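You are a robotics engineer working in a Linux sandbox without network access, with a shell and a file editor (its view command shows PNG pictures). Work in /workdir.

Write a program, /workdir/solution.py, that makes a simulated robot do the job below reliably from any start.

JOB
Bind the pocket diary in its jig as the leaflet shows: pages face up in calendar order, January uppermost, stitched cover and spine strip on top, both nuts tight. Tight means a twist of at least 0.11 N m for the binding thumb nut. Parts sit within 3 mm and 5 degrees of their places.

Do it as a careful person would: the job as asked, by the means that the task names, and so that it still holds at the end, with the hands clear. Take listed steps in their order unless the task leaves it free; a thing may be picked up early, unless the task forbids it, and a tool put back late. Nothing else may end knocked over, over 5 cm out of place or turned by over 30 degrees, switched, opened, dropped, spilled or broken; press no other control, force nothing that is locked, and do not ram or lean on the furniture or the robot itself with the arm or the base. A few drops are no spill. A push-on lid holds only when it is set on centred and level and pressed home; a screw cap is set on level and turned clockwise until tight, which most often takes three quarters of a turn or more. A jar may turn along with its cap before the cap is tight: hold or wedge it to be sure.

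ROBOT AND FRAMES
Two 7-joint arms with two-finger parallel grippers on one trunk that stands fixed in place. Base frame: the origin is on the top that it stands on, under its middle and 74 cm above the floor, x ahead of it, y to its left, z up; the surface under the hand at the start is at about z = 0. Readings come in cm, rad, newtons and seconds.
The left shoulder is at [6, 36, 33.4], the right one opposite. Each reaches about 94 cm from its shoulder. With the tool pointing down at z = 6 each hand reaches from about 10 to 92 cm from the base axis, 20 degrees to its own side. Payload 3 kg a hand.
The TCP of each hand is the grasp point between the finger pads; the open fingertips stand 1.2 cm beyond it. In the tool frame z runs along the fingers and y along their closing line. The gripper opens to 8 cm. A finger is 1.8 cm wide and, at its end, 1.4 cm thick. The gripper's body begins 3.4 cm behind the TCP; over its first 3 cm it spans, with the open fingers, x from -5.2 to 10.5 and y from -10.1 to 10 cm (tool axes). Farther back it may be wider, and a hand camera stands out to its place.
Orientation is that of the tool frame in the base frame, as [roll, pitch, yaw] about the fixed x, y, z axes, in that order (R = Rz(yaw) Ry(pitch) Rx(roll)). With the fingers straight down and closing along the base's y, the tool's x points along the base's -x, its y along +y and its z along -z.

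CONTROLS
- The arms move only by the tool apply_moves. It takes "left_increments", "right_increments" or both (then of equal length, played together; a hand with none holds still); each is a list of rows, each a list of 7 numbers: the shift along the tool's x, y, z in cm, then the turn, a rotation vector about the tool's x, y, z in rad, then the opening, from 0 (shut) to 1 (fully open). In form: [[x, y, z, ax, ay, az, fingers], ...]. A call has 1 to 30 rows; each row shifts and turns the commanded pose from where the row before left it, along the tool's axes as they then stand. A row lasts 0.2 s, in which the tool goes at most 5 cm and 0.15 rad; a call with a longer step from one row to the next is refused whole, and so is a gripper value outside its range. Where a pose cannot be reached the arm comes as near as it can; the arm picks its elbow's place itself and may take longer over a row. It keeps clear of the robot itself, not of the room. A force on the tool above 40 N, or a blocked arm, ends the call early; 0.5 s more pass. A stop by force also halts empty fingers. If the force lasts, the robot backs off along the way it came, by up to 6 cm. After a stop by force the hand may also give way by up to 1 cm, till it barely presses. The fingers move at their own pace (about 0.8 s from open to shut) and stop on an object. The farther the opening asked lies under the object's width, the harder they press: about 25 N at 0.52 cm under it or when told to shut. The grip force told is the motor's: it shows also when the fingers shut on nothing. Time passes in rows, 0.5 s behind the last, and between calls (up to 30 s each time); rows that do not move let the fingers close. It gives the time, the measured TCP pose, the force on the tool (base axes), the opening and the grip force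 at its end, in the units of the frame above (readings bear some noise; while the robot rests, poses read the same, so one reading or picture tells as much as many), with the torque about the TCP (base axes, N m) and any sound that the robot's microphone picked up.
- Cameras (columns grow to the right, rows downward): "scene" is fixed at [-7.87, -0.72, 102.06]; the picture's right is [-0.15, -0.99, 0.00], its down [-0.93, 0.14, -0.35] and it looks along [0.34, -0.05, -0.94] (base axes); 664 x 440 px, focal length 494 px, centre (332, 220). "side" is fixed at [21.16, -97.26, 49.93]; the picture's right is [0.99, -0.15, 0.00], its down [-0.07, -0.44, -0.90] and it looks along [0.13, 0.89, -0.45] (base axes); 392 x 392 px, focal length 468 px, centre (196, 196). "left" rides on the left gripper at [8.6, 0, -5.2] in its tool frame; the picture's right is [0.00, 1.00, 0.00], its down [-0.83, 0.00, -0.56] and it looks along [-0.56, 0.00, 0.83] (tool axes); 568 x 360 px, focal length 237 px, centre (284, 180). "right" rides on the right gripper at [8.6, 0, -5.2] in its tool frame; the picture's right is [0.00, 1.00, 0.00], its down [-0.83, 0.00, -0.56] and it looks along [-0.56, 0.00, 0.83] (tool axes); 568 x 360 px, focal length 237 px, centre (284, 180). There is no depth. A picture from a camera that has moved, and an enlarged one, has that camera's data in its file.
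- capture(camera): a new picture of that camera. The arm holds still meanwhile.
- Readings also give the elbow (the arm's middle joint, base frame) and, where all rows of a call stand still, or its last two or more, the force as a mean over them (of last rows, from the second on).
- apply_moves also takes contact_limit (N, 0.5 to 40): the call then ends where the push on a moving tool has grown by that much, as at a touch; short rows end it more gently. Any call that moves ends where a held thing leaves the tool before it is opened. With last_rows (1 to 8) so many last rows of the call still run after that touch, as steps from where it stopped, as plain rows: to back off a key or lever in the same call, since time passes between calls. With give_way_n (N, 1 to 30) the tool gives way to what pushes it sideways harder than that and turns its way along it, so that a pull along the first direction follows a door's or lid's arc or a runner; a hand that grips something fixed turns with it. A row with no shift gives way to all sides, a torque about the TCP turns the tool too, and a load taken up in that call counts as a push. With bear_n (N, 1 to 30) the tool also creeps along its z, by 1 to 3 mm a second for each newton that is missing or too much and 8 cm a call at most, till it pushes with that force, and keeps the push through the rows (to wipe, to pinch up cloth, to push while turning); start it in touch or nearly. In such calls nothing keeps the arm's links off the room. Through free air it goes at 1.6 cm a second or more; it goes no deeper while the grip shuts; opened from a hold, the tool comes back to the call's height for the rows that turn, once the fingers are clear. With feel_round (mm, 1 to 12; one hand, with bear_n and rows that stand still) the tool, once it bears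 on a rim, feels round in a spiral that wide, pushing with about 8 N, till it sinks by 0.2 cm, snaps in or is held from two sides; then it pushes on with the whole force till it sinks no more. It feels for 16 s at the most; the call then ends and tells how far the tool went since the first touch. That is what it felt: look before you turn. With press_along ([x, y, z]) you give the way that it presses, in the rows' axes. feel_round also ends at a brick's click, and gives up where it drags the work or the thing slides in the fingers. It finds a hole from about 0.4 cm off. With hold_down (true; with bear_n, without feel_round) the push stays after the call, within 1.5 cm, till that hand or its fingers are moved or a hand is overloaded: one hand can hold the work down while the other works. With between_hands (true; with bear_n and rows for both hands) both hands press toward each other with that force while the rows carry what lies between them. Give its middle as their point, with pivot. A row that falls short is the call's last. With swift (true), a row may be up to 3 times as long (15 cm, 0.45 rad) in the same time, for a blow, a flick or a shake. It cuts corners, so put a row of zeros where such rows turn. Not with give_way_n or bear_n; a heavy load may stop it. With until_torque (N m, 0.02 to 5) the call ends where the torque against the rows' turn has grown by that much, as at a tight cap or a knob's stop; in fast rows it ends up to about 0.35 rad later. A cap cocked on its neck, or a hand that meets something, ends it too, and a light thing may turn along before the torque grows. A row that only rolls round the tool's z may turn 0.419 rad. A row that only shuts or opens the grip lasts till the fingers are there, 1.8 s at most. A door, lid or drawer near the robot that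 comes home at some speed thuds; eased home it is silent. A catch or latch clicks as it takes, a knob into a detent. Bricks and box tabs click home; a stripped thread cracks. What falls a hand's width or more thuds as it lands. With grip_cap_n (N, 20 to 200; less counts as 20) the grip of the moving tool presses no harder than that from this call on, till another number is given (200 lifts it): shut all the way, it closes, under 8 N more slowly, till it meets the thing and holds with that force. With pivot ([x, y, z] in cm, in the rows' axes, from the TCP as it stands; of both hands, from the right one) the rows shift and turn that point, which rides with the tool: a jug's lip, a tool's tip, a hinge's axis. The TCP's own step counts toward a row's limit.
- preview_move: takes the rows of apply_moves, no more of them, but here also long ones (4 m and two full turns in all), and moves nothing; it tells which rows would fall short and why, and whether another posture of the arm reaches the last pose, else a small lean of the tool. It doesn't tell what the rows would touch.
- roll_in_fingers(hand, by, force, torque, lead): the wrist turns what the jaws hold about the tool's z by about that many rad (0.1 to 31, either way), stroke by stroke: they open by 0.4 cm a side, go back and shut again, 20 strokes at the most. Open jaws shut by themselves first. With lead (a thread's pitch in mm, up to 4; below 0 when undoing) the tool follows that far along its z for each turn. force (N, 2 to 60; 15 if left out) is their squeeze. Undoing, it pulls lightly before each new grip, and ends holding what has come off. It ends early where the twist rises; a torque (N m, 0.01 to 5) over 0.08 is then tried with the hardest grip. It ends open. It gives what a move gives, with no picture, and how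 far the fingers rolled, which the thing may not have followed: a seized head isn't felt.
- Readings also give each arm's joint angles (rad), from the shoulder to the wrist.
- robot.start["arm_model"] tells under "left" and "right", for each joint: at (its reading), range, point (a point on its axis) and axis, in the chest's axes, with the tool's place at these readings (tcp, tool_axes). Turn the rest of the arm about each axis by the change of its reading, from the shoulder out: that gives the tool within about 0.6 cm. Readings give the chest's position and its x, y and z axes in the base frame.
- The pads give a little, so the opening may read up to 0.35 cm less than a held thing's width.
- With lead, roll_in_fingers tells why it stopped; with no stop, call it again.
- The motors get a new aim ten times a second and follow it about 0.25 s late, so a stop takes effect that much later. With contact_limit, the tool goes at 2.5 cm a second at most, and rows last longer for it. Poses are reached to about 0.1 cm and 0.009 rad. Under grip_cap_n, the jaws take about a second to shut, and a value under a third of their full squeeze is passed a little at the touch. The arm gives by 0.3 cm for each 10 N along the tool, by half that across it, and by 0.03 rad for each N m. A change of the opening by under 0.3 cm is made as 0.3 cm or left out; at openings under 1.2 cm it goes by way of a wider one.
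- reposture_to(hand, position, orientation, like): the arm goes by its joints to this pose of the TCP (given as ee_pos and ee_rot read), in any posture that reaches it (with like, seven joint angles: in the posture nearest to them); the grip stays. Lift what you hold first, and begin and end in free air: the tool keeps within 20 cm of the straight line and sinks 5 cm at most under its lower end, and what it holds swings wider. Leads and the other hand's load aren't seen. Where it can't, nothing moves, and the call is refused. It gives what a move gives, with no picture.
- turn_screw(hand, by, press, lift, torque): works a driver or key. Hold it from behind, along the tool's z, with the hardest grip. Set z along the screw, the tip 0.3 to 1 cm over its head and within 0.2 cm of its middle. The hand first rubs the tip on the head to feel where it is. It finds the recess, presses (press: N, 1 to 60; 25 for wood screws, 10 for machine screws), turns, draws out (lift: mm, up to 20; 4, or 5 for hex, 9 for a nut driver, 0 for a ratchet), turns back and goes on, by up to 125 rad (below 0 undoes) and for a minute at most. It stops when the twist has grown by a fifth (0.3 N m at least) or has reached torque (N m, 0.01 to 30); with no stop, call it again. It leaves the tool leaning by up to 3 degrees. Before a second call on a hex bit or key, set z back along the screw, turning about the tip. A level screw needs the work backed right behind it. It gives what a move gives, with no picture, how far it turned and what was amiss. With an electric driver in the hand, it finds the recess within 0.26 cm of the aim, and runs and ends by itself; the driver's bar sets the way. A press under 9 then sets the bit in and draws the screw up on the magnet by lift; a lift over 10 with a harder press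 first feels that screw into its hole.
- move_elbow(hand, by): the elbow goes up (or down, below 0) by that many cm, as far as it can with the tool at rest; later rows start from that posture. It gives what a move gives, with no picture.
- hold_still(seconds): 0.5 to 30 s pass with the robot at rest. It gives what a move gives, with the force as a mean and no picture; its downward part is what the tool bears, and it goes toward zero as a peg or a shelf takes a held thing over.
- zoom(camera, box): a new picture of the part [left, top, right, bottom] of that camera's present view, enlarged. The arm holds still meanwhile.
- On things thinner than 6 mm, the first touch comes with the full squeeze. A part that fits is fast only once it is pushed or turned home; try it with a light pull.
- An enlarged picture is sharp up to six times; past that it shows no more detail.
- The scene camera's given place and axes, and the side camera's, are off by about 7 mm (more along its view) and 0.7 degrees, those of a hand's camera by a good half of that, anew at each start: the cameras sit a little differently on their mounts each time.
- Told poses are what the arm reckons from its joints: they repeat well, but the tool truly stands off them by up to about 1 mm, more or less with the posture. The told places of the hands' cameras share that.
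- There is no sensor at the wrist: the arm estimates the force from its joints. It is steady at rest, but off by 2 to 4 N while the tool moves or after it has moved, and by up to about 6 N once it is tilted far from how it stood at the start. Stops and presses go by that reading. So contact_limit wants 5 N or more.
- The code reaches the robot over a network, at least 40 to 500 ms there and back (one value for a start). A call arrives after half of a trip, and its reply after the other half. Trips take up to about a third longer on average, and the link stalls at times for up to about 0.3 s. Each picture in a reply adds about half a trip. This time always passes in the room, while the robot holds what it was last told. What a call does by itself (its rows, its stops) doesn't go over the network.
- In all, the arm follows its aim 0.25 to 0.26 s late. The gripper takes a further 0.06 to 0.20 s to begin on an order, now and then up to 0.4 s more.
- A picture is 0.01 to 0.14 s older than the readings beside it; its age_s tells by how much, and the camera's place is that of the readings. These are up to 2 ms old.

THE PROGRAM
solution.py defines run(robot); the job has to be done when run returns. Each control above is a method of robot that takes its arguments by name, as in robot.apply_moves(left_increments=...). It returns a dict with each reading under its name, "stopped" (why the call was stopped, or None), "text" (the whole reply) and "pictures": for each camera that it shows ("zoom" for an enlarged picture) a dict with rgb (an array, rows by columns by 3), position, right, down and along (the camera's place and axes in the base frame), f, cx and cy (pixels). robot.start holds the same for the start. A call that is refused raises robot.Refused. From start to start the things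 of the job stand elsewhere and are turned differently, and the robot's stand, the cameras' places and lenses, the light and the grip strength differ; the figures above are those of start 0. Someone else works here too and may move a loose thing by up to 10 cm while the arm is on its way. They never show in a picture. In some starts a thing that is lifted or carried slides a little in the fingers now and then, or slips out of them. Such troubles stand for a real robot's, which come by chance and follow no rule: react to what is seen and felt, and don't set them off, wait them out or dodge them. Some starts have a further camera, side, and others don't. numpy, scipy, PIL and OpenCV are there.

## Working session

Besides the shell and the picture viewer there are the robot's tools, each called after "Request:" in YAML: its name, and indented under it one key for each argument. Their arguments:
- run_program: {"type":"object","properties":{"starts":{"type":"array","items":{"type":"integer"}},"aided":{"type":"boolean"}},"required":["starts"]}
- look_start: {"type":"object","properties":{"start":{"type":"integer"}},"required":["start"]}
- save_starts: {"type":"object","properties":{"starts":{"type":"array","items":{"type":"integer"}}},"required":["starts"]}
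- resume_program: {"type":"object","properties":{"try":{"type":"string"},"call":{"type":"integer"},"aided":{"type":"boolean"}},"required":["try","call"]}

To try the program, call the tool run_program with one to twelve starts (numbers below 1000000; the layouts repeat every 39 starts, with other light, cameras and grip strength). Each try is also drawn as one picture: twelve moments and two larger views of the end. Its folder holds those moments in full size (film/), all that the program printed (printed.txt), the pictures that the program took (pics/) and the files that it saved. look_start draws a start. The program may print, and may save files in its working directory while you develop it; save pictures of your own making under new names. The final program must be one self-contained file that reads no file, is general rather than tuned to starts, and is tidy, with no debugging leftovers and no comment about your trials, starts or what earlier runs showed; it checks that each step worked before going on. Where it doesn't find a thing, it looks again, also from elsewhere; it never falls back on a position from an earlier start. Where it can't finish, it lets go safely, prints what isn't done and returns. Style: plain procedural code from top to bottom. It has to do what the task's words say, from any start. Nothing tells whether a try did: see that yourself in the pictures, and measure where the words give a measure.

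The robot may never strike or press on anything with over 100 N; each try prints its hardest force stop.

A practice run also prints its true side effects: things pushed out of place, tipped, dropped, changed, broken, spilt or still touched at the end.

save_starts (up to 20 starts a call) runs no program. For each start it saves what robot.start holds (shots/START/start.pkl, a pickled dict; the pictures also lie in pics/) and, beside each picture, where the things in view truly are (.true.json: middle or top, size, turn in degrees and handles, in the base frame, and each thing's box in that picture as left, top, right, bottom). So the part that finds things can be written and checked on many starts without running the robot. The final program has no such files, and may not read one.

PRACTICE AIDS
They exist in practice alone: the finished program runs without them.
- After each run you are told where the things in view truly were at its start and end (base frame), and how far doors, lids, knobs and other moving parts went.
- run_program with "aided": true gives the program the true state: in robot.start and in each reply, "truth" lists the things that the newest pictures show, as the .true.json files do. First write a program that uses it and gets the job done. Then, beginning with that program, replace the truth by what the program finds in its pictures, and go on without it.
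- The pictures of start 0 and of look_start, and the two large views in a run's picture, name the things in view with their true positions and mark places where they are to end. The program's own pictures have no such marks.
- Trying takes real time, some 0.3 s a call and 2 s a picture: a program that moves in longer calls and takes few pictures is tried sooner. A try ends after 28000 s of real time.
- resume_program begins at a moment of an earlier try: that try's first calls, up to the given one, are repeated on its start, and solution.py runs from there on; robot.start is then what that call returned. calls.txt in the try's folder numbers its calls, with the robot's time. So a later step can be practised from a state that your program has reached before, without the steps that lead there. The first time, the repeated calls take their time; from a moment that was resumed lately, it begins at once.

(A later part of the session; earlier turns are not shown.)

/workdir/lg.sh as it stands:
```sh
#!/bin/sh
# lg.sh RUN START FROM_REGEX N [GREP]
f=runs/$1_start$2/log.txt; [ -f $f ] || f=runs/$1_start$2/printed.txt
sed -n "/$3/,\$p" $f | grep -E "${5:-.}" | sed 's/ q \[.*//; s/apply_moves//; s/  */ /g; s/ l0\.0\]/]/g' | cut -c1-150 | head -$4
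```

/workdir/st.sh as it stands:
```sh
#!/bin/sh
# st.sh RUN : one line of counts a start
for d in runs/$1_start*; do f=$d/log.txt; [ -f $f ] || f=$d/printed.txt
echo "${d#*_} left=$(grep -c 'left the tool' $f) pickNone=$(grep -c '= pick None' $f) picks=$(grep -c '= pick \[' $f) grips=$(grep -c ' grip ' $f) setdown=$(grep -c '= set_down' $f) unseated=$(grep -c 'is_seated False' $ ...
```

Request:
run_program:
  starts: [201,204,211,212,213,214,215,216,217,218,219,220]
  aided: true

```text
start 201: the program ran to its end; ended at 946 s after 527 calls; force stops 0; side effects: none; picture: runs/058_start201/film.png
truly, at the start (base frame, cm): back cover middle [44.4, 14.8, 4.1], turned -87.0 degrees; purple page block middle [18.4, -23.0, 2.2], turned -91.0 degrees; orange page block middle [30.2, 23.2, 2.2], turned -87.0 degrees; blue page block middle [32.4, -14.2, 2.2], turned -91.0 degrees; yellow page block middle [30.6, 14.2, 2.2], turned -87.0 degrees; green page block middle [32.2, -23.2, 2.2], turned -91.0 degrees; pink page block middle [44.0, 23.9, 2.2], turned -87.0 degrees; stitched front cover middle [18.6, -14.0, 2.2], turned -91.0 degrees; spine strip middle [36.6, -33.0, 1.8], turned -90.0 degrees; binding thumb nut middle [16.9, -33.8, 0.6], turned -76.0 degrees; binding thumb nut middle [45.4, 0.9, 0.6], turned 28.0 degrees; leaflet middle [62.7, -5.0, 13.3], turned -89.0 degrees; gathering board middle [37.3, 19.0, 1.0], turned -87.0 degrees; cotton reel middle [67.6, -50.0, 2.8], turned -90.0 degrees; strip rest middle [31.6, -33.0, 0.8], turned -90.0 degrees; cotton reel middle [62.6, -57.0, 2.8], turned -90.0 degrees
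truly, at the end (base frame, cm): back cover middle [31.6, 0.0, 4.7], turned -90.0 degrees; purple page block middle [31.6, 0.0, 3.1], turned -90.0 degrees; orange page block middle [31.6, 0.1, 3.5], turned -90.0 degrees; blue page block middle [31.6, 0.0, 3.9], turned -90.0 degrees; yellow page block middle [31.6, 0.0, 4.3], turned -90.0 degrees; green page block middle [31.6, 0.0, 4.7], turned -90.0 degrees; pink page block middle [31.7, 0.1, 5.1], turned -90.0 degrees; stitched front cover middle [31.6, 0.0, 5.4], turned -90.0 degrees; spine strip middle [31.6, 1.9, 5.8], turned -90.0 degrees; binding thumb nut middle [34.9, 1.9, 6.6], turned 89.0 degrees; binding thumb nut middle [28.3, 1.9, 6.6], turned 26.0 degrees
The diary is bound and both nuts are tight.

start 204: the program ran to its end; ended at 711 s after 437 calls; force stops 0; side effects: none; picture: runs/058_start204/film.png
truly, at the start (base frame, cm): back cover middle [37.1, 17.1, 4.1], turned -88.0 degrees; purple page block middle [25.5, -19.2, 2.2], turned -89.0 degrees; orange page block middle [22.9, 25.6, 2.2], turned -88.0 degrees; blue page block middle [39.2, -10.0, 2.2], turned -89.0 degrees; yellow page block middle [23.3, 16.6, 2.2], turned -88.0 degrees; green page block middle [39.3, -19.0, 2.2], turned -89.0 degrees; pink page block middle [36.7, 26.1, 2.2], turned -88.0 degrees; stitched front cover middle [25.4, -10.2, 2.2], turned -89.0 degrees; spine strip middle [36.6, -28.0, 1.8], turned -90.0 degrees; binding thumb nut middle [37.0, -35.1, 0.6], turned -135.0 degrees; binding thumb nut middle [14.8, -4.3, 0.6], turned 107.0 degrees; leaflet middle [59.5, 3.0, 13.3], turned -93.0 degrees; gathering board middle [32.4, -14.6, 1.0], turned -89.0 degrees; gathering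 board middle [30.0, 21.3, 1.0], turned -88.0 degrees
truly, at the end (base frame, cm): back cover middle [31.6, 5.0, 4.7], turned -90.0 degrees; purple page block middle [31.6, 5.0, 3.1], turned -89.0 degrees; orange page block middle [31.6, 5.0, 3.5], turned -89.0 degrees; blue page block middle [31.7, 5.0, 3.9], turned -89.0 degrees; yellow page block middle [31.6, 5.0, 4.3], turned -89.0 degrees; green page block middle [31.7, 5.0, 4.7], turned -89.0 degrees; pink page block middle [31.6, 5.0, 5.1], turned -89.0 degrees; stitched front cover middle [31.6, 5.0, 5.4], turned -89.0 degrees; spine strip middle [31.6, 6.9, 5.8], turned -90.0 degrees; binding thumb nut middle [34.9, 6.9, 6.6], turned 54.0 degrees; binding thumb nut middle [28.3, 6.9, 6.6], turned 75.0 degrees
The diary is bound and both nuts are tight.

start 211: the program ran to its end; ended at 813 s after 441 calls; force stops 0; side effects: none; picture: runs/058_start211/film.png
truly, at the start (base frame, cm): back cover middle [37.9, 24.6, 4.1], turned -118.0 degrees; purple page block middle [13.6, -9.1, 2.2], turned -103.0 degrees; orange page block middle [29.9, 39.1, 2.2], turned -118.0 degrees; blue page block middle [29.1, -3.5, 2.2], turned -103.0 degrees; yellow page block middle [25.8, 31.1, 2.2], turned -118.0 degrees; green page block middle [27.0, -12.2, 2.2], turned -103.0 degrees; pink page block middle [42.2, 32.6, 2.2], turned -118.0 degrees; stitched front cover middle [15.6, -0.4, 2.2], turned -103.0 degrees; spine strip middle [35.9, -22.5, 1.8], turned -89.0 degrees; binding thumb nut middle [41.1, -5.1, 0.6], turned 12.0 degrees; binding thumb nut middle [26.8, -30.3, 0.6], turned -137.0 degrees; leaflet middle [61.6, 2.3, 13.3], turned -88.0 degrees; gathering board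 middle [33.9, 31.8, 1.0], turned -118.0 degrees
truly, at the end (base frame, cm): back cover middle [31.6, 10.0, 4.7], turned -90.0 degrees; purple page block middle [31.6, 10.0, 3.1], turned -90.0 degrees; orange page block middle [31.6, 10.0, 3.5], turned -90.0 degrees; blue page block middle [31.6, 10.1, 3.9], turned -90.0 degrees; yellow page block middle [31.6, 10.1, 4.3], turned -90.0 degrees; green page block middle [31.6, 10.1, 4.7], turned -90.0 degrees; pink page block middle [31.6, 10.1, 5.1], turned -90.0 degrees; stitched front cover middle [31.6, 10.0, 5.4], turned -90.0 degrees; spine strip middle [31.6, 11.9, 5.8], turned -90.0 degrees; binding thumb nut middle [28.3, 11.9, 6.6], turned -11.0 degrees; binding thumb nut middle [34.9, 11.9, 6.6], turned -148.0 degrees
The diary is bound and both nuts are tight.

start 212: the program ran to its end; ended at 816 s after 488 calls; force stops 0; side effects: none; picture: runs/058_start212/film.png
truly, at the start (base frame, cm): back cover middle [27.1, 12.6, 4.1], turned -82.0 degrees; purple page block middle [22.7, -21.6, 2.2], turned -93.0 degrees; orange page block middle [12.2, 19.7, 2.2], turned -82.0 degrees; blue page block middle [37.0, -13.3, 2.2], turned -93.0 degrees; yellow page block middle [13.4, 10.8, 2.2], turned -82.0 degrees; green page block middle [36.5, -22.3, 2.2], turned -93.0 degrees; pink page block middle [25.9, 21.6, 2.2], turned -82.0 degrees; stitched front cover middle [23.2, -12.6, 2.2], turned -93.0 degrees; spine strip middle [31.7, -34.6, 1.8], turned -96.0 degrees; binding thumb nut middle [13.4, -2.5, 0.6], turned -5.0 degrees; binding thumb nut middle [34.4, -44.9, 0.6], turned -47.0 degrees; leaflet middle [61.7, -1.0, 13.3], turned -88.0 degrees; gathering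 board middle [29.9, -17.5, 1.0], turned -93.0 degrees; strip rest middle [26.7, -34.1, 0.8], turned -96.0 degrees; cotton reel middle [67.6, -50.0, 2.8], turned -90.0 degrees
truly, at the end (base frame, cm): back cover middle [31.6, 0.0, 4.7], turned -90.0 degrees; purple page block middle [31.7, 0.0, 3.1], turned -90.0 degrees; orange page block middle [31.7, 0.0, 3.5], turned -90.0 degrees; blue page block middle [31.6, 0.0, 3.9], turned -90.0 degrees; yellow page block middle [31.6, 0.0, 4.3], turned -90.0 degrees; green page block middle [31.7, 0.0, 4.7], turned -90.0 degrees; pink page block middle [31.7, 0.0, 5.1], turned -90.0 degrees; stitched front cover middle [31.6, -0.1, 5.4], turned -90.0 degrees; spine strip middle [31.6, 1.8, 5.8], turned -90.0 degrees; binding thumb nut middle [34.9, 1.9, 6.6], turned -10.0 degrees; binding thumb nut middle [28.3, 1.9, 6.6], turned 177.0 degrees
The diary is bound and both nuts are tight.

start 213: the program ran to its end; ended at 800 s after 459 calls; force stops 0; side effects: none; picture: runs/058_start213/film.png
truly, at the start (base frame, cm): back cover middle [36.7, 22.5, 4.1], turned -88.0 degrees; purple page block middle [25.1, -10.8, 2.2], turned -90.0 degrees; orange page block middle [22.5, 30.9, 2.2], turned -88.0 degrees; blue page block middle [39.0, -1.9, 2.2], turned -90.0 degrees; yellow page block middle [22.9, 21.9, 2.2], turned -88.0 degrees; green page block middle [38.9, -10.9, 2.2], turned -90.0 degrees; pink page block middle [36.3, 31.5, 2.2], turned -88.0 degrees; stitched front cover middle [25.2, -1.9, 2.2], turned -90.0 degrees; spine strip middle [28.9, -22.3, 1.8], turned -92.0 degrees; binding thumb nut middle [15.7, 13.6, 0.6], turned -107.0 degrees; binding thumb nut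 middle [20.1, -28.3, 0.6], turned -20.0 degrees; leaflet middle [61.8, 21.0, 13.3], turned -85.0 degrees; cotton reel middle [67.6, -40.0, 2.8], turned -90.0 degrees; gathering board middle [32.0, -6.4, 1.0], turned -90.0 degrees; gathering board middle [29.6, 26.7, 1.0], turned -88.0 degrees
truly, at the end (base frame, cm): back cover middle [31.6, 10.0, 4.7], turned -90.0 degrees; purple page block middle [31.6, 10.0, 3.1], turned -90.0 degrees; orange page block middle [31.6, 10.0, 3.5], turned -90.0 degrees; blue page block middle [31.7, 10.0, 3.9], turned -90.0 degrees; yellow page block middle [31.6, 10.0, 4.3], turned -90.0 degrees; green page block middle [31.7, 10.0, 4.7], turned -91.0 degrees; pink page block middle [31.7, 10.0, 5.1], turned -91.0 degrees; stitched front cover middle [31.6, 10.0, 5.4], turned -91.0 degrees; spine strip middle [31.6, 11.9, 5.8], turned -91.0 degrees; binding thumb nut middle [28.3, 11.9, 6.6], turned 71.0 degrees; binding thumb nut middle [34.9, 11.9, 6.6], turned -33.0 degrees
The diary is bound and both nuts are tight.

start 214: the program ran to its end; ended at 708 s after 284 calls; force stops 0; side effects: none; picture: runs/058_start214/film.png
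truly, at the start (base frame, cm): back cover middle [36.2, 21.0, 4.1], turned -95.0 degrees; purple page block middle [25.9, -15.8, 2.2], turned -94.0 degrees; orange page block middle [23.2, 31.1, 2.2], turned -95.0 degrees; blue page block middle [40.3, -7.8, 2.2], turned -94.0 degrees; yellow page block middle [22.5, 22.2, 2.2], turned -95.0 degrees; green page block middle [39.7, -16.8, 2.2], turned -94.0 degrees; pink page block middle [37.0, 30.0, 2.2], turned -95.0 degrees; stitched front cover middle [26.6, -6.9, 2.2], turned -94.0 degrees; spine strip middle [36.6, -30.3, 1.8], turned -99.0 degrees; binding thumb nut middle [26.6, -24.9, 0.9], turned 169.0 degrees; binding thumb nut middle [47.8, -24.1, 0.6], turned -100.0 degrees; leaflet middle [65.4, 8.5, 13.3], turned -90.0 degrees; gathering board middle [29.7, 26.0, 1.0], turned -95.0 degrees; gathering board middle [33.1, -11.8, 1.0], turned -94.0 degrees
truly, at the end (base frame, cm): back cover middle [32.4, 15.5, 2.5], turned 87.0 degrees; purple page block middle [25.8, -15.8, 2.2], turned -94.0 degrees; orange page block middle [23.2, 31.1, 2.2], turned -95.0 degrees; blue page block middle [40.3, -7.8, 2.2], turned -94.0 degrees; yellow page block middle [22.5, 22.2, 2.2], turned -95.0 degrees; green page block middle [39.6, -16.8, 2.2], turned -94.0 degrees; pink page block middle [37.0, 30.0, 2.2], turned -95.0 degrees; stitched front cover middle [25.8, -9.6, 2.0], turned -98.0 degrees; spine strip middle [36.6, -30.3, 1.8], turned -99.0 degrees; binding thumb nut middle [26.6, -24.9, 0.9], turned 169.0 degrees; binding thumb nut middle [47.8, -24.1, 0.6], turned -100.0 degrees; gathering board middle [33.1, -11.9, 1.0], turned -94.0 degrees; strip rest middle [31.7, -29.5, 0.8], turned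 -99.0 degrees; leaflet middle [65.4, 8.5, 13.3], turned -90.0 degrees; gathering board middle [29.7, 26.0, 1.0], turned -95.0 degrees
Not finished: the right arm is stuck.
The hand was not taken away: the right arm is stuck.

start 215: the program ran to its end; ended at 801 s after 499 calls; force stops 0; side effects: none; picture: runs/058_start215/film.png
truly, at the start (base frame, cm): back cover middle [39.7, 19.2, 4.1], turned -82.0 degrees; purple page block middle [20.5, -14.7, 2.2], turned -105.0 degrees; orange page block middle [24.8, 26.2, 2.2], turned -82.0 degrees; blue page block middle [36.1, -9.5, 2.2], turned -105.0 degrees; yellow page block middle [26.0, 17.3, 2.2], turned -82.0 degrees; green page block middle [33.8, -18.2, 2.2], turned -105.0 degrees; pink page block middle [38.4, 28.1, 2.2], turned -82.0 degrees; stitched front cover middle [22.8, -6.0, 2.2], turned -105.0 degrees; spine strip middle [36.6, -28.0, 1.8], turned -90.0 degrees; binding thumb nut middle [47.0, -32.7, 0.6], turned -107.0 degrees; binding thumb nut middle [6.2, -22.6, 0.6], turned 12.0 degrees; leaflet middle [62.9, 16.5, 13.3], turned -82.0 degrees; gathering board middle [32.2, 22.6, 1.0], turned -82.0 degrees; gathering board middle [28.3, -12.1, 1.0], turned -105.0 degrees
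truly, at the end (base frame, cm): back cover middle [31.6, 5.0, 4.7], turned -90.0 degrees; purple page block middle [31.5, 5.1, 3.1], turned -90.0 degrees; orange page block middle [31.6, 5.1, 3.5], turned -90.0 degrees; blue page block middle [31.5, 5.1, 3.9], turned -90.0 degrees; yellow page block middle [31.5, 5.1, 4.3], turned -90.0 degrees; green page block middle [31.5, 5.1, 4.7], turned -90.0 degrees; pink page block middle [31.6, 5.1, 5.1], turned -90.0 degrees; stitched front cover middle [31.5, 5.0, 5.4], turned -90.0 degrees; spine strip middle [31.5, 7.0, 5.8], turned -90.0 degrees; binding thumb nut middle [28.3, 6.9, 6.6], turned 64.0 degrees; binding thumb nut middle [34.9, 6.9, 6.6], turned 178.0 degrees
The diary is bound and both nuts are tight.

start 216: the program ran to its end; ended at 882 s after 483 calls; force stops 0; side effects: none; picture: runs/058_start216/film.png
truly, at the start (base frame, cm): back cover middle [29.5, 11.3, 4.1], turned -70.0 degrees; purple page block middle [25.8, -27.1, 2.2], turned -96.0 degrees; orange page block middle [13.4, 15.2, 2.2], turned -70.0 degrees; blue page block middle [40.5, -19.7, 2.2], turned -96.0 degrees; yellow page block middle [16.4, 6.7, 2.2], turned -70.0 degrees; green page block middle [39.5, -28.7, 2.2], turned -96.0 degrees; pink page block middle [26.4, 19.8, 2.2], turned -70.0 degrees; stitched front cover middle [26.8, -18.2, 2.2], turned -96.0 degrees; spine strip middle [35.8, -39.7, 1.8], turned -91.0 degrees; binding thumb nut middle [30.4, -48.6, 0.6], turned 173.0 degrees; binding thumb nut middle [29.1, -43.3, 0.9], turned 12.0 degrees; leaflet middle [59.6, -2.3, 13.3], turned -87.0 degrees; cotton reel middle [67.6, -55.0, 2.8], turned -90.0 degrees; gathering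 board middle [33.1, -23.5, 1.0], turned -96.0 degrees; strip rest middle [30.8, -39.7, 0.8], turned -91.0 degrees
truly, at the end (base frame, cm): back cover middle [31.6, -5.0, 4.7], turned -90.0 degrees; purple page block middle [31.7, -5.0, 3.1], turned -90.0 degrees; orange page block middle [31.6, -5.0, 3.5], turned -90.0 degrees; blue page block middle [31.6, -5.0, 3.9], turned -90.0 degrees; yellow page block middle [31.6, -4.9, 4.3], turned -90.0 degrees; green page block middle [31.6, -5.0, 4.7], turned -90.0 degrees; pink page block middle [31.6, -5.0, 5.1], turned -90.0 degrees; stitched front cover middle [31.6, -5.0, 5.4], turned -90.0 degrees; spine strip middle [31.6, -3.1, 5.8], turned -90.0 degrees; binding thumb nut middle [34.9, -3.1, 6.6], turned -19.0 degrees; binding thumb nut middle [28.3, -3.1, 6.6], turned -146.0 degrees
The diary is bound and both nuts are tight.

start 217: the program ran to its end; ended at 1011 s after 485 calls; force stops 0; side effects: none; picture: runs/058_start217/film.png
truly, at the start (base frame, cm): back cover middle [29.9, 9.8, 4.1], turned -84.0 degrees; purple page block middle [21.3, -27.3, 2.2], turned -88.0 degrees; orange page block middle [15.2, 17.3, 2.2], turned -84.0 degrees; blue page block middle [34.7, -17.8, 2.2], turned -88.0 degrees; yellow page block middle [16.1, 8.4, 2.2], turned -84.0 degrees; green page block middle [35.1, -26.8, 2.2], turned -88.0 degrees; pink page block middle [28.9, 18.8, 2.2], turned -84.0 degrees; stitched front cover middle [21.0, -18.4, 2.2], turned -88.0 degrees; spine strip middle [36.6, -38.0, 1.8], turned -90.0 degrees; binding thumb nut middle [38.2, -44.2, 0.6], turned 78.0 degrees; binding thumb nut middle [21.1, -50.5, 0.6], turned -42.0 degrees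; leaflet middle [64.6, 1.2, 13.3], turned -91.0 degrees; cotton reel middle [67.6, -55.0, 2.8], turned -90.0 degrees; cotton reel middle [62.6, -62.0, 2.8], turned -90.0 degrees; strip rest middle [31.6, -38.0, 0.8], turned -90.0 degrees; gathering board middle [28.0, -22.6, 1.0], turned -88.0 degrees
truly, at the end (base frame, cm): back cover middle [31.6, -5.0, 4.7], turned -90.0 degrees; purple page block middle [31.7, -5.0, 3.1], turned -89.0 degrees; orange page block middle [31.6, -5.0, 3.5], turned -89.0 degrees; blue page block middle [31.7, -5.0, 3.9], turned -89.0 degrees; yellow page block middle [31.7, -5.0, 4.3], turned -89.0 degrees; green page block middle [31.7, -5.0, 4.7], turned -89.0 degrees; pink page block middle [31.7, -5.0, 5.1], turned -89.0 degrees; stitched front cover middle [31.7, -5.0, 5.4], turned -89.0 degrees; spine strip middle [31.6, -3.1, 5.8], turned -89.0 degrees; binding thumb nut middle [34.9, -3.1, 6.6], turned -109.0 degrees; binding thumb nut middle [28.3, -3.1, 6.6], turned 135.0 degrees
The diary is bound and both nuts are tight.

start 218: the program ran to its end; ended at 801 s after 498 calls; force stops 0; side effects: none; picture: runs/058_start218/film.png
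truly, at the start (base frame, cm): back cover middle [36.1, 18.5, 4.1], turned -78.0 degrees; purple page block middle [21.3, -22.7, 2.2], turned -86.0 degrees; orange page block middle [20.7, 24.5, 2.2], turned -78.0 degrees; blue page block middle [34.4, -12.7, 2.2], turned -86.0 degrees; yellow page block middle [22.5, 15.7, 2.2], turned -78.0 degrees; green page block middle [35.1, -21.7, 2.2], turned -86.0 degrees; pink page block middle [34.2, 27.3, 2.2], turned -78.0 degrees; stitched front cover middle [20.7, -13.8, 2.2], turned -86.0 degrees; spine strip middle [31.6, -33.0, 1.8], turned -90.0 degrees; binding thumb nut middle [28.5, -40.0, 0.6], turned -63.0 degrees; binding thumb nut middle [2.4, -21.4, 0.6], turned -66.0 degrees; leaflet middle [57.7, 3.6, 13.3], turned -82.0 degrees; gathering board middle [28.4, 21.5, 1.0], turned -78.0 degrees; gathering board middle [27.9, -17.7, 1.0], turned -86.0 degrees
truly, at the end (base frame, cm): back cover middle [26.6, 0.0, 4.7], turned -90.0 degrees; purple page block middle [26.7, 0.0, 3.1], turned -90.0 degrees; orange page block middle [26.7, 0.0, 3.5], turned -90.0 degrees; blue page block middle [26.7, 0.0, 3.9], turned -90.0 degrees; yellow page block middle [26.7, 0.0, 4.3], turned -90.0 degrees; green page block middle [26.7, 0.0, 4.7], turned -90.0 degrees; pink page block middle [26.7, 0.0, 5.1], turned -90.0 degrees; stitched front cover middle [26.7, -0.1, 5.4], turned -90.0 degrees; spine strip middle [26.7, 1.8, 5.8], turned -90.0 degrees; binding thumb nut middle [23.3, 1.9, 6.6], turned -119.0 degrees; binding thumb nut middle [29.9, 1.9, 6.6], turned 98.0 degrees
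The diary is bound and both nuts are tight.

start 219: the program ran to its end; ended at 837 s after 459 calls; force stops 1, the hardest at 40 N; side effects: none; picture: runs/058_start219/film.png
truly, at the start (base frame, cm): back cover middle [41.3, 14.3, 4.1], turned -100.0 degrees; purple page block middle [25.2, -23.6, 2.2], turned -82.0 degrees; orange page block middle [29.4, 25.7, 2.2], turned -100.0 degrees; blue page block middle [37.6, -12.8, 2.2], turned -82.0 degrees; yellow page block middle [27.8, 16.9, 2.2], turned -100.0 degrees; green page block middle [38.8, -21.7, 2.2], turned -82.0 degrees; pink page block middle [43.0, 23.2, 2.2], turned -100.0 degrees; stitched front cover middle [23.9, -14.8, 2.2], turned -82.0 degrees; spine strip middle [36.6, -33.0, 1.8], turned -90.0 degrees; binding thumb nut middle [13.2, -18.1, 0.6], turned 24.0 degrees; binding thumb nut middle [36.6, -43.0, 0.6], turned 170.0 degrees; leaflet middle [63.3, 1.2, 13.3], turned -90.0 degrees; gathering board middle [31.4, -18.3, 1.0], turned -82.0 degrees; gathering board middle [35.3, 20.0, 1.0], turned -100.0 degrees; strip rest middle [31.6, -33.0, 0.8], turned -90.0 degrees; cotton reel middle [67.6, -50.0, 2.8], turned -90.0 degrees
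truly, at the end (base frame, cm): back cover middle [31.6, 0.0, 4.7], turned -90.0 degrees; purple page block middle [31.7, 0.0, 3.1], turned -90.0 degrees; orange page block middle [31.7, 0.0, 3.5], turned -90.0 degrees; blue page block middle [31.7, 0.0, 3.9], turned -90.0 degrees; yellow page block middle [31.7, 0.0, 4.3], turned -90.0 degrees; green page block middle [31.7, 0.0, 4.7], turned -90.0 degrees; pink page block middle [31.6, 0.0, 5.1], turned -90.0 degrees; stitched front cover middle [31.7, -0.1, 5.4], turned -90.0 degrees; spine strip middle [31.7, 1.8, 5.8], turned -90.0 degrees; binding thumb nut middle [34.9, 1.9, 6.6], turned -15.0 degrees; binding thumb nut middle [28.3, 1.9, 6.6], turned -23.0 degrees
The diary is bound and both nuts are tight.

start 220: the program ran to its end; ended at 750 s after 456 calls; force stops 0; side effects: none; picture: runs/058_start220/film.png
truly, at the start (base frame, cm): back cover middle [38.9, 18.3, 4.1], turned -102.0 degrees; purple page block middle [27.6, -15.5, 2.2], turned -90.0 degrees; orange page block middle [27.3, 30.0, 2.2], turned -102.0 degrees; blue page block middle [41.4, -6.6, 2.2], turned -90.0 degrees; yellow page block middle [25.4, 21.2, 2.2], turned -102.0 degrees; green page block middle [41.4, -15.6, 2.2], turned -90.0 degrees; pink page block middle [40.8, 27.2, 2.2], turned -102.0 degrees; stitched front cover middle [27.6, -6.6, 2.2], turned -90.0 degrees; spine strip middle [39.1, -27.3, 1.8], turned -81.0 degrees; binding thumb nut middle [16.3, -2.9, 0.6], turned 108.0 degrees; binding thumb nut middle [8.8, -20.6, 0.6], turned -167.0 degrees; leaflet middle [62.0, -3.7, 13.3], turned -89.0 degrees; gathering board middle [33.1, 24.2, 1.0], turned -102.0 degrees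; gathering board middle [34.5, -11.1, 1.0], turned -90.0 degrees; cotton reel middle [67.6, -45.0, 2.8], turned -90.0 degrees; strip rest middle [34.1, -28.1, 0.8], turned -81.0 degrees
truly, at the end (base frame, cm): back cover middle [31.6, 5.0, 4.7], turned -90.0 degrees; purple page block middle [31.6, 5.1, 3.1], turned -90.0 degrees; orange page block middle [31.6, 5.1, 3.5], turned -90.0 degrees; blue page block middle [31.6, 5.0, 3.9], turned -90.0 degrees; yellow page block middle [31.6, 5.0, 4.3], turned -90.0 degrees; green page block middle [31.6, 5.0, 4.7], turned -90.0 degrees; pink page block middle [31.6, 5.0, 5.1], turned -90.0 degrees; stitched front cover middle [31.7, 5.0, 5.4], turned -89.0 degrees; spine strip middle [31.6, 6.9, 5.8], turned -89.0 degrees; binding thumb nut middle [34.9, 6.9, 6.6], turned 46.0 degrees; binding thumb nut middle [28.3, 6.9, 6.6], turned 147.0 degrees
The diary is bound and both nuts are tight.
```

```bash
cd /workdir && ./st.sh 058 | cut -c1-140; grep -n 'force on the to' runs/058_start219/log.txt | cut -c1-200; ./lg.sh 058 214 'stack back' 300 | grep -v 'head pan\|None $\|share\| jig ' | cut -c1-150 | head -110
```

```text
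start201 left=0 pickNone=0 picks=13 grips=13 setdown=2 unseated=0 missed=0 nostart=0 gone=0 rif=5 spiral=0 reach=0 surveys=4 | The diary is 
start204 left=0 pickNone=0 picks=11 grips=11 setdown=0 unseated=0 missed=0 nostart=0 gone=0 rif=5 spiral=0 reach=0 surveys=2 | The diary is 
start211 left=0 pickNone=0 picks=11 grips=11 setdown=0 unseated=0 missed=0 nostart=0 gone=0 rif=5 spiral=1 reach=0 surveys=2 | The diary is 
start212 left=0 pickNone=0 picks=13 grips=13 setdown=1 unseated=0 missed=0 nostart=1 gone=0 rif=5 spiral=1 reach=0 surveys=4 | The diary is 
start213 left=0 pickNone=0 picks=12 grips=12 setdown=1 unseated=0 missed=0 nostart=0 gone=0 rif=5 spiral=0 reach=0 surveys=2 | The diary is 
start214 left=0 pickNone=4 picks=1 grips=22 setdown=0 unseated=1 missed=20 nostart=0 gone=0 rif=0 spiral=0 reach=4 surveys=3 | The hand was 
start215 left=0 pickNone=0 picks=12 grips=12 setdown=1 unseated=0 missed=0 nostart=0 gone=0 rif=5 spiral=0 reach=0 surveys=2 | The diary is 
start216 left=0 pickNone=0 picks=12 grips=14 setdown=1 unseated=0 missed=0 nostart=0 gone=0 rif=5 spiral=0 reach=0 surveys=3 | The diary is 
start217 left=0 pickNone=0 picks=13 grips=14 setdown=2 unseated=0 missed=1 nostart=0 gone=0 rif=5 spiral=1 reach=1 surveys=3 | The diary is 
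start218 left=0 pickNone=0 picks=13 grips=13 setdown=2 unseated=0 missed=0 nostart=0 gone=0 rif=5 spiral=0 reach=0 surveys=2 | The diary is 
start219 left=0 pickNone=0 picks=11 grips=11 setdown=0 unseated=0 missed=0 nostart=0 gone=0 rif=5 spiral=0 reach=0 surveys=2 | The diary is 
start220 left=0 pickNone=0 picks=12 grips=12 setdown=1 unseated=0 missed=0 nostart=0 gone=0 rif=5 spiral=0 reach=0 surveys=2 | The diary is 
417:587s c356       ! apply_moves stopped in row 11 (left hand): the force on the to  [34.95, 1.82, 7.47] F [1.0, -1.5, 1.1] w 1.68 q 
77s c41 stack back cover
77s c41 fetch back cover
77s c41 spot v1 back c [36.25 21.00 2.00 y-6.0] T[36.2, 21.0] z2.0 y-5 l0
77s c41 pick back cover [36.25 21.00 2.00 y-6.0] None
77s c42 grip left [0. 0.] (0, True) previews 11
84s c44 spot v12 back c [36.25 21.25 2.00 y-6.0] T[36.2, 21.0] z2.0 y-5 l0
84s c44 refine (v12) back c ([36.29 20.98 1.83 y-4.7 l0.7],0.85) d [ 0.07 -0.26 -0.17] T[36.2, 21.0] z2.0 y-5 l0
84s c44 refine (v12) back c ([36.23 21.02 2.00 y-4.8],0.86) d [-0.06 0.03 -0. ] T[36.2, 21.0] z2.0 y-5 l0
89s c46 refine (v12,v13) back c ([36.30 20.99 1.88 y-4.6 l0.8],0.81) d [ 0.07 -0.03 -0.12] T[36.2, 21.0] z2.0 y-5 l0
89s c46 refine (v12,v13) back c ([36.23 21.02 2.00 y-4.7],0.76) d [-0.07 0.03 -0. ] T[36.2, 21.0] z2.0 y-5 l0
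96s c48 fingers 0 -> 5.72 37.1 [36.26 21.00 2.75 y-4.6 l0.1]
96s c48 = close_on True
96s c49 refine (v14) back c ([36.24 21.06 2.00 y-4.8],0.71) d [ 0.01 0.04 -0. ] T[36.2, 21.0] z2.0 y-5 l0
99s c51 = pick [36.24 21.06 2.00 y-4.8]
99s c51 = fetch [36.24 21.06 2.00 y-4.8]
99s c51 thread back cover
99s c52 ! stopped in row 7 (left hand): the held thing left [31.92, 5.9, 10.43] F [-0.1, -0.5, 0.9] w 0.42 q 
101s c52 = thread None
101s c53 refine (v15) back c ([31.56 5.03 2.59 y-0.0],0.00) d [-0. 0. -0.] T[32.4, 15.5] z-0.8 y177 l101
101s c53 = is_seated False
101s c53 fetch back cover
101s c53 spot v1 back c [26.50 -7.00 2.00 y-6.0] T[32.4, 15.5] z-0.8 y177 l101
101s c53 pick back cover [26.50 -7.00 2.00 y-6.0] None
117s c57 grip left [0. 0.] (0, True) previews 12
122s c59 spot v16 back c [26.75 -7.00 2.00 y-6.0] T[32.4, 15.5] z-0.8 y177 l101
122s c59 refine (v16) back c ([25.89 -6.82 3.03 y-3.9 l2.2],1.00) d [-0.88 0.09 1.03] T[32.4, 15.5] z-0.8 y177 l101
125s c61 refine (v16,v17) back c ([25.87 -6.84 2.88 y-4.0 l0.2],0.80) d [-0.02 -0.02 -0.16] T[32.4, 15.5] z-0.8 y177 l101
132s c63 fingers 0 -> 0.0 27.7 [25.82 -6.83 3.60 y-4.2 l0.7]
132s c63 = close_on False
134s c64 fingers 7.9 -> 7.87 0.0 [25.83 -6.83 3.59 y-4.2 l0.7]
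135s c66 grip left [180. 0.] (0, True) previews 13
142s c68 spot v18 back c [27.00 -6.75 2.88 y-6.0] T[32.4, 15.5] z-0.8 y177 l101
142s c68 refine (v18) back c ([27.12 -6.87 3.06 y-3.8 l3.0],0.99) d [ 0.14 -0.11 0.19] T[32.4, 15.5] z-0.8 y177 l101
146s c70 refine (v18,v19) back c ([27.21 -6.88 2.89 y-3.9 l1.6],0.85) d [ 0.08 0. -0.17] T[32.4, 15.5] z-0.8 y177 l101
152s c72 fingers 0 -> 0.0 29.2 [27.20 -6.90 3.61 y176.3 l1.2]
152s c72 = close_on False
154s c73 fingers 7.9 -> 7.87 0.0 [27.20 -6.90 3.61 y176.3 l1.2]
175s c78 grip right [0. 0.] (0, True) previews 14
179s c80 spot v20 back c [26.00 -6.50 2.89 y-6.0] T[32.4, 15.5] z-0.8 y177 l101
179s c80 refine (v20) back c ([25.94 -6.51 3.13 y-3.4 l3.1],1.00) d [-0.06 -0.01 0.24] T[32.4, 15.5] z-0.8 y177 l101
183s c82 refine (v20,v21) back c ([25.87 -6.44 2.89 y-3.5 l0.4],0.73) d [-0.06 0.06 -0.25] T[32.4, 15.5] z-0.8 y177 l101
190s c84 fingers 0 -> 0.0 19.2 [25.88 -6.39 3.56 y-3.3 l0.3]
190s c84 = close_on False
192s c85 fingers 7.9 -> 7.9 0.1 [25.88 -6.39 3.55 y-3.3 l0.3]
193s c87 grip right [180. 0.] (0, True) previews 15
200s c89 spot v22 back c [26.75 -5.75 2.89 y-6.0] T[32.4, 15.5] z-0.8 y177 l101
200s c89 refine (v22) back c ([27.09 -5.91 3.10 y-6.7 l3.0],1.00) d [ 0.35 -0.12 0.21] T[32.4, 15.5] z-0.8 y177 l101
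204s c91 refine (v22,v23) back c ([27.09 -5.87 2.86 y-6.3 l0.4],0.65) d [-0.02 0.04 -0.24] T[32.4, 15.5] z-0.8 y177 l101
210s c93 fingers 0 -> 0.0 28.7 [27.06 -5.91 3.58 y173.9 l0.3]
210s c93 = close_on False
212s c94 fingers 7.9 -> 7.88 0.0 [27.06 -5.91 3.57 y173.9 l0.3]
214s c96 grip right [0. 0.] (0, True) previews 16
220s c98 spot v24 back c [26.00 -5.75 2.86 y-6.0] T[32.4, 15.5] z-0.8 y177 l101
220s c98 refine (v24) back c ([25.88 -5.72 3.09 y-5.8 l2.9],0.92) d [-0.13 0.02 0.24] T[32.4, 15.5] z-0.8 y177 l101
225s c100 refine (v24,v25) back c ([25.84 -5.72 2.86 y-6.3 l0.2],0.82) d [-0.02 -0.02 -0.23] T[32.4, 15.5] z-0.8 y177 l101
232s c102 fingers 0 -> 0.0 29.0 [25.82 -5.74 3.58 y-6.0 l0.3]
232s c102 = close_on False
233s c103 fingers 7.9 -> 7.92 0.0 [25.82 -5.75 3.58 y-6.0 l0.3]
235s c104 = pick None
235s c104 survey
243s c107 = survey v26
243s c107 spot v26 back c [26.00 -5.75 2.00 y-6.0] T[32.4, 15.5] z-0.8 y177 l101
243s c107 pick back cover [26.00 -5.75 2.00 y-6.0] None
250s c109 grip right [0. 0.] (0, True) previews 17
254s c111 spot v27 back c [26.75 -5.75 2.00 y-6.0] T[32.4, 15.5] z-0.8 y177 l101
254s c111 refine (v27) back c ([25.78 -5.70 3.05 y-6.3 l2.4],0.99) d [-0.97 -0.05 1.05] T[32.4, 15.5] z-0.8 y177 l101
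257s c113 refine (v27,v28) back c ([25.82 -5.70 2.84 y-6.3 l0.4],0.81) d [ 0.04 -0. -0.21] T[32.4, 15.5] z-0.8 y177 l101
264s c115 fingers 0 -> 0.0 28.6 [25.82 -5.66 3.69 y-6.4 l0.7]
264s c115 = close_on False
266s c116 fingers 7.9 -> 7.9 0.0 [25.82 -5.66 3.68 y-6.4 l0.7]
267s c118 grip right [180. 0.] (0, True) previews 18
274s c120 spot v29 back c [27.00 -5.75 2.84 y-6.0] T[32.4, 15.5] z-0.8 y177 l101
274s c120 refine (v29) back c ([27.10 -5.82 3.08 y-6.8 l2.9],0.93) d [ 0.1 -0.06 0.24] T[32.4, 15.5] z-0.8 y177 l101
278s c122 refine (v29,v30) back c ([27.08 -5.85 2.84 y-6.3 l0.5],0.72) d [-0.02 -0.03 -0.24] T[32.4, 15.5] z-0.8 y177 l101
285s c124 fingers 0 -> 0.0 25.6 [27.09 -5.94 3.55 y173.4 l0.7]
285s c124 = close_on False
286s c125 fingers 7.9 -> 7.87 0.1 [27.09 -5.94 3.55 y173.4 l0.7]
305s c130 grip left [0. 0.] (0, True) previews 19
309s c132 spot v31 back c [26.00 -6.00 2.84 y-6.0] T[32.4, 15.5] z-0.8 y177 l101
309s c132 refine (v31) back c ([25.86 -6.03 3.09 y-6.9 l2.8],1.00) d [-0.14 -0.05 0.25] T[32.4, 15.5] z-0.8 y177 l101
314s c134 refine (v31,v32) back c ([25.77 -6.04 2.88 y-6.9 l0.5],0.79) d [-0.07 -0.02 -0.21] T[32.4, 15.5] z-0.8 y177 l101
321s c136 fingers 0 -> 0.0 28.8 [25.81 -5.96 3.69 y-7.0 l0.5]
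321s c136 = close_on False
322s c137 fingers 7.9 -> 7.92 0.0 [25.81 -5.96 3.69 y-7.0 l0.5]
324s c139 grip left [180. 0.] (0, True) previews 20
330s c141 spot v33 back c [27.00 -6.25 2.88 y-6.0] T[32.4, 15.5] z-0.8 y177 l101
330s c141 refine (v33) back c ([26.96 -6.14 3.08 y-7.0 l3.0],0.99) d [-0.05 0.1 0.2 ] T[32.4, 15.5] z-0.8 y177 l101
334s c143 refine (v33,v34) back c ([27.06 -6.18 2.88 y-6.9 l0.3],0.77) d [ 0.1 -0.02 -0.21] T[32.4, 15.5] z-0.8 y177 l101
341s c145 fingers 0 -> 0.0 28.7 [27.12 -6.19 3.69 y173.2 l0.6]
341s c145 = close_on False
343s c146 fingers 7.9 -> 7.9 0.1 [27.12 -6.19 3.69 y173.2 l0.6]
364s c151 grip left [0. 0.] (0, True) previews 21
368s c153 spot v35 back c [26.00 -6.00 2.88 y-6.0] T[32.4, 15.5] z-0.8 y177 l101
368s c153 refine (v35) back c ([25.84 -6.03 3.10 y-6.7 l2.8],0.99) d [-0.15 -0.05 0.22] T[32.4, 15.5] z-0.8 y177 l101
372s c155 refine (v35,v36) back c ([25.78 -6.04 2.90 y-6.9 l0.8],0.88) d [-0.05 -0.02 -0.2 ] T[32.4, 15.5] z-0.8 y177 l101
379s c157 fingers 0 -> 0.0 25.9 [25.79 -6.03 3.61 y-6.9 l0.9]
379s c157 = close_on False
381s c158 fingers 7.9 -> 7.88 0.1 [25.79 -6.04 3.61 y-6.9 l0.6]
382s c159 = pick None
382s c159 survey
391s c162 = survey v37
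391s c162 spot v37 back c [26.00 -6.00 2.00 y-6.0] T[32.4, 15.5] z-0.8 y177 l101
391s c162 pick back cover [26.00 -6.00 2.00 y-6.0] None
398s c164 grip left [0. 0.] (0, True) previews 22
402s c166 spot v38 back c [26.50 -6.25 2.00 y-6.0] T[32.4, 15.5] z-0.8 y177 l101
402s c166 refine (v38) back c ([25.72 -6.04 3.05 y-7.1 l2.0],1.00) d [-0.8 0.12 1.05] T[32.4, 15.5] z-0.8 y177 l101
406s c168 refine (v38,v39) back c ([25.74 -6.04 2.86 y-6.9 l0.2],0.82) d [ 0.03 0.01 -0.2 ] T[32.4, 15.5] z-0.8 y177 l101
413s c170 fingers 0 -> 0.0 28.8 [25.69 -6.18 3.63 y-6.8 l0.2]
413s c170 = close_on False
415s c171 fingers 7.9 -> 7.9 0.1 [25.69 -6.18 3.62 y-6.8 l0.2]
```

View /workdir/runs/058_start214/film.png

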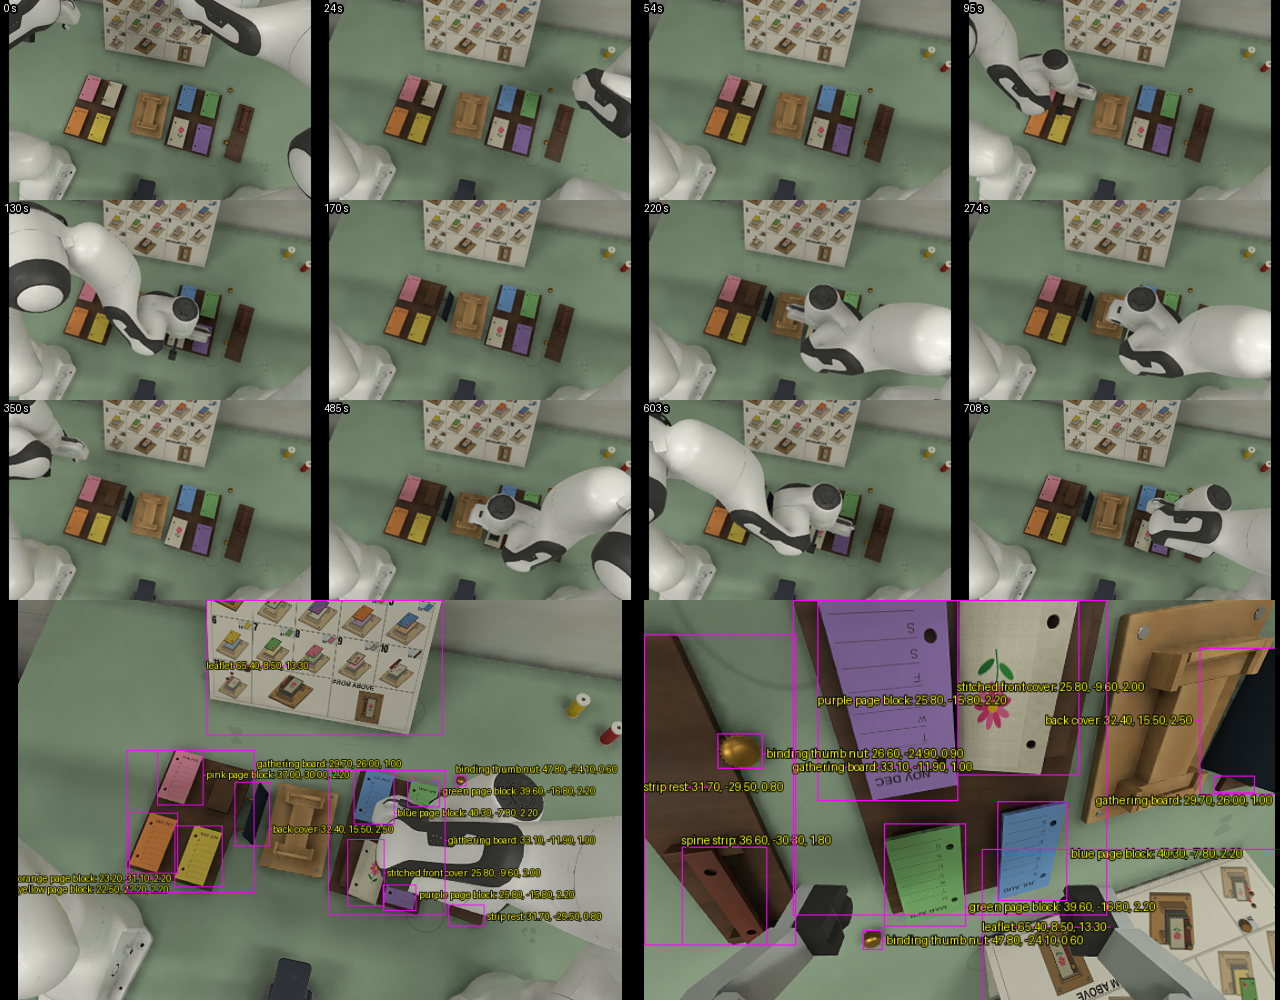

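```bash
cd /workdir && tail -32 runs/058_start214/log.txt | sed 's/  */ /g' | cut -c1-260 | grep -v 'share\|spot'; echo; sed -n '408,424p' runs/058_start219/log.txt | sed 's/  */ /g' | cut -c1-200; echo;  grep -B8 -A6 -E 'close_on False|out of reach' runs/058_start217/log.txt | sed 's/  */ /g' | cut -c1-220 | grep -v 'share\|spot'
```

```text
614s c248 = close_on False
616s c249 fingers 7.9 -> 7.87 0.0 [25.72 -6.56 3.70 y-7.5 l0.7] q [ 0.55 0.47 0.48 2.43 -0.62 0.35 1.45]
617s c251 grip left [180. 0.] (0, True) previews 32
624s c253 refine (v56) back c ([26.84 -6.65 3.08 y-7.7 l2.8],0.99) d [ 0.12 -0.13 0.19] T[32.4, 15.5] z-0.8 y177 l101
628s c255 refine (v56,v57) back c ([26.94 -6.66 2.90 y-7.9 l2.1],0.82) d [ 0.08 0. -0.19] T[32.4, 15.5] z-0.8 y177 l101
635s c257 fingers 0 -> 0.0 28.7 [26.95 -6.67 3.54 y171.9 l2.3] q [ 0.05 0.73 0.91 2.36 -1.19 0.58 -1.36]
635s c257 = close_on False
636s c258 fingers 7.9 -> 7.9 0.0 [26.95 -6.68 3.54 y171.9 l2.3] q [ 0.05 0.73 0.91 2.36 -1.19 0.58 -1.36]
658s c263 grip left [0. 0.] (0, True) previews 33
662s c265 refine (v58) back c ([25.44 -9.14 2.60 y-8.2 l17.5],0.91) d [-0.03 -0.15 -0.3 ] T[32.4, 15.5] z-0.8 y177 l101
662s c265 = pick None
684s c271 pick back cover [25.75 -9.50 2.00 y-6.0 l0.0] None
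684s c272 grip right [0. 0.] (0, True) previews 35
691s c274 refine (v60) back c ([25.40 -9.38 2.52 y-7.6 l13.9],0.85) d [-0.61 -0. 0.52] T[32.4, 15.5] z-0.8 y177 l101
696s c276 refine (v60,v61) back c ([25.30 -9.47 2.42 y-7.7 l18.7],0.60) d [-0.09 -0.13 -0.07] T[32.4, 15.5] z-0.8 y177 l101
696s c277 ! apply_moves stopped in row 8 (right hand): touch; the commande [25.31, -10.18, 5.12] F [-0.7, -0.4, 1.2] w 7.9 q 
700s c278 = close_on False
701s c279 fingers 7.9 -> 7.9 0.1 [25.27 -10.13 5.18 y-7.5 l17.0] q [-0.28 0.67 1.24 2.92 1.02 -0.52 -0.08]
703s c281 ! apply_moves right hand out of reach, approached as far as the arm can: row 3 (row 3: joint 3, 4 at its end (1 is at the shoulder); short by 2.8 cm and 0.035 rad) [30.06, -15.86, 11.99] F [1.0, 0.5, 0.8] w 7.9 q [-2.059, 0.211, 2.843, 3.033, 0.885, 
705s c282 ! apply_moves right hand out of reach, approached as far as the arm can: row 1 (row 1: joint 3, 4 at its end (1 is at the shoulder); short by 3.3 cm and 0.0 rad) [30.18, -15.83, 12.08] F [0.3, 0.5, 1.6] w 7.9 q [-2.068, 0.213, 2.847, 3.033, 0.871, 0.
706s c283 ! apply_moves right hand out of reach, approached as far as the arm can: row 2 (row 2: joint 3, 4 at its end (1 is at the shoulder); short by 3.7 cm and 0.052 rad) [30.45, -16.1, 12.09] F [0.4, 0.4, 0.5] w 7.9 q [-2.091, 0.215, 2.845, 3.032, 0.84, 0.
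707s c284 ! apply_moves right hand out of reach, approached as far as the arm can: row 1 (row 1: joint 3, 4 at its end (1 is at the shoulder); short by 3.2 cm and 0.0 rad) [30.43, -16.1, 12.18] F [0.2, 0.5, 0.3] w 7.9 q [-2.098, 0.22, 2.85, 3.033, 0.826, 0.178
708s c284 real 753 {'n': 61, 't0': 1798165595, 'depth': 0, 'calls': 284, 'apply_moves': 161, 't_apply_moves': 432, 'reposture_to': 27, 't_reposture_to': 146, 'capture': 61, 't_capture': 90, 'preview_move': 35, 't_preview_move': 25} cpu 41

549s c335 fingers 0 -> 1.68 38.1 [34.95 1.82 7.41 y30.8 l0.2] q [ 0.87 0.26 -0. 2.56 -0.01 0.33 1.41]
554s c337 fingers 3 -> 2.99 0.0 [34.95 1.80 7.49 y139.5 l0.1] q [ 0. 0.38 0.76 2.52 -0.67 0.42 -2.5 ]
559s c340 fingers 0 -> 1.7 37.6 [34.95 1.83 7.43 y30.8 l0.4] q [ 0.88 0.26 -0.01 2.57 -0.01 0.32 1.42]
563s c342 fingers 3 -> 2.99 0.0 [34.96 1.85 7.43 y139.1 l0.3] q [-0.01 0.38 0.76 2.52 -0.69 0.42 -2.49]
568s c345 fingers 0 -> 1.68 38.5 [34.93 1.83 7.40 y30.8 l0.3] q [ 0.87 0.26 0. 2.56 -0. 0.33 1.41]
573s c347 fingers 3 -> 2.99 0.1 [34.91 1.77 7.36 y139.2 l0.1] q [ 0.01 0.38 0.76 2.52 -0.67 0.42 -2.5 ]
578s c350 fingers 0 -> 1.68 38.2 [34.91 1.84 7.35 y30.9 l0.1] q [ 0.87 0.26 -0. 2.56 0. 0.32 1.41]
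582s c352 fingers 3 -> 2.99 0.0 [34.97 1.77 7.36 y139.1 l0.2] q [-0.01 0.39 0.76 2.52 -0.69 0.43 -2.49]
587s c355 fingers 0 -> 1.68 37.6 [34.97 1.86 7.43 y30.9 l0.4] q [0.86 0.26 0.01 2.57 0.01 0.32 1.4 ]
587s c356 ! apply_moves stopped in row 11 (left hand): the force on the to [34.95, 1.82, 7.47] F [1.0, -1.5, 1.1] w 1.68 q 
591s c357 fingers 3 -> 2.99 0.0 [34.95 1.82 7.46 y146.6 l0.1] q [ 0.02 0.37 0.74 2.52 -0.65 0.41 -2.39]
592s c358 = screw_down True
592s c358 = fasten (left,[34.94 1.82 0.00 y0.2 l0.0])
592s c358 fasten 1
592s c358 fetch nut
592s c358 spot v105 nut [37.00 -42.75 0.00 y0.0 l0.0] T[36.6, -43.0] z0.0 y260 l0
605s c361 refine (v110) nut ([37.10 -42.84 -0.00 y2.4 l0.0],1.00) d [ 0.1 -0.09 -0. ] T[36.6, -43.0] z0.0 y260 l0

696s c358 = set_down [26.00 -56.00 0.00 y-0.1 l0.0]
696s c358 pick nut [26.00 -56.00 0.00 y-0.1 l0.0]
696s c359 grip right [0. 0.] (0, True) previews 24
701s c361 refine (v103) nut ([25.95 -56.01 -0.00 y-0.1 l0.0],1.00) d [-0.05 -0.01 -0. ] T[25.9, -56.0] z0.0 y48 l0
701s c361 refine (v103) nut ([25.95 -56.01 -0.00 y-0.1 l0.0],1.00) d [-0. -0. -0.] T[25.9, -56.0] z0.0 y48 l0
701s c361 refine (v103) nut ([25.95 -56.01 -0.00 y-0.1 l0.0],1.00) d [-0. 0. -0.] T[25.9, -56.0] z0.0 y48 l0
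701s c362 ! apply_moves right hand out of reach, approached as far as the arm can: row 1 (row 1: the arm would meet the robot's body; short by 1.3 cm and 0.0 rad) [26.02, -56.01, 7.92] F [0.1, 1.9, 1.5] w 3.09 q [0.22, -
703s c363 refine (v103,v104) nut ([26.06 -56.01 -0.16 y0.0 l0.0],0.97) d [ 0.11 -0.01 -0.16] T[25.9, -56.0] z0.0 y48 l0
703s c363 refine (v103,v104) nut ([25.97 -56.01 -0.00 y0.0 l0.0],0.97) d [-0.09 -0. -0. ] T[25.9, -56.0] z0.0 y48 l0
703s c363 refine (v103,v104) nut ([25.97 -56.01 -0.00 y0.1 l0.0],0.97) d [-0. 0. -0.] T[25.9, -56.0] z0.0 y48 l0
714s c366 fingers 0 -> 0.0 24.4 [26.01 -55.99 7.83 y-0.1 l0.0] q [ 0.28 -0.13 -1.28 3.03 -0.7 0.19 -0.31]
714s c366 = close_on False
715s c367 fingers 3.04 -> 3.0 0.1 [26.01 -55.99 7.82 y-0.1 l0.0] q [ 0.28 -0.13 -1.28 3.03 -0.7 0.19 -0.31]
730s c372 grip right [270. 0.] (0, True) previews 25
735s c374 refine (v105) proppe ([25.92 -56.08 -0.00 y-0.0 l0.0],1.00) d [-0.08 0.17 -0. ] T[25.9, -56.0] z0.0 y48 l0
735s c374 refine (v105) proppe ([25.91 -56.08 -0.00 y-0.0 l0.0],1.00) d [-0. -0. -0.] T[25.9, -56.0] z0.0 y48 l0
735s c374 refine (v105) proppe ([25.91 -56.07 -0.00 y-0.0 l0.0],1.00) d [-0. 0.01 -0. ] T[25.9, -56.0] z0.0 y48 l0
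```

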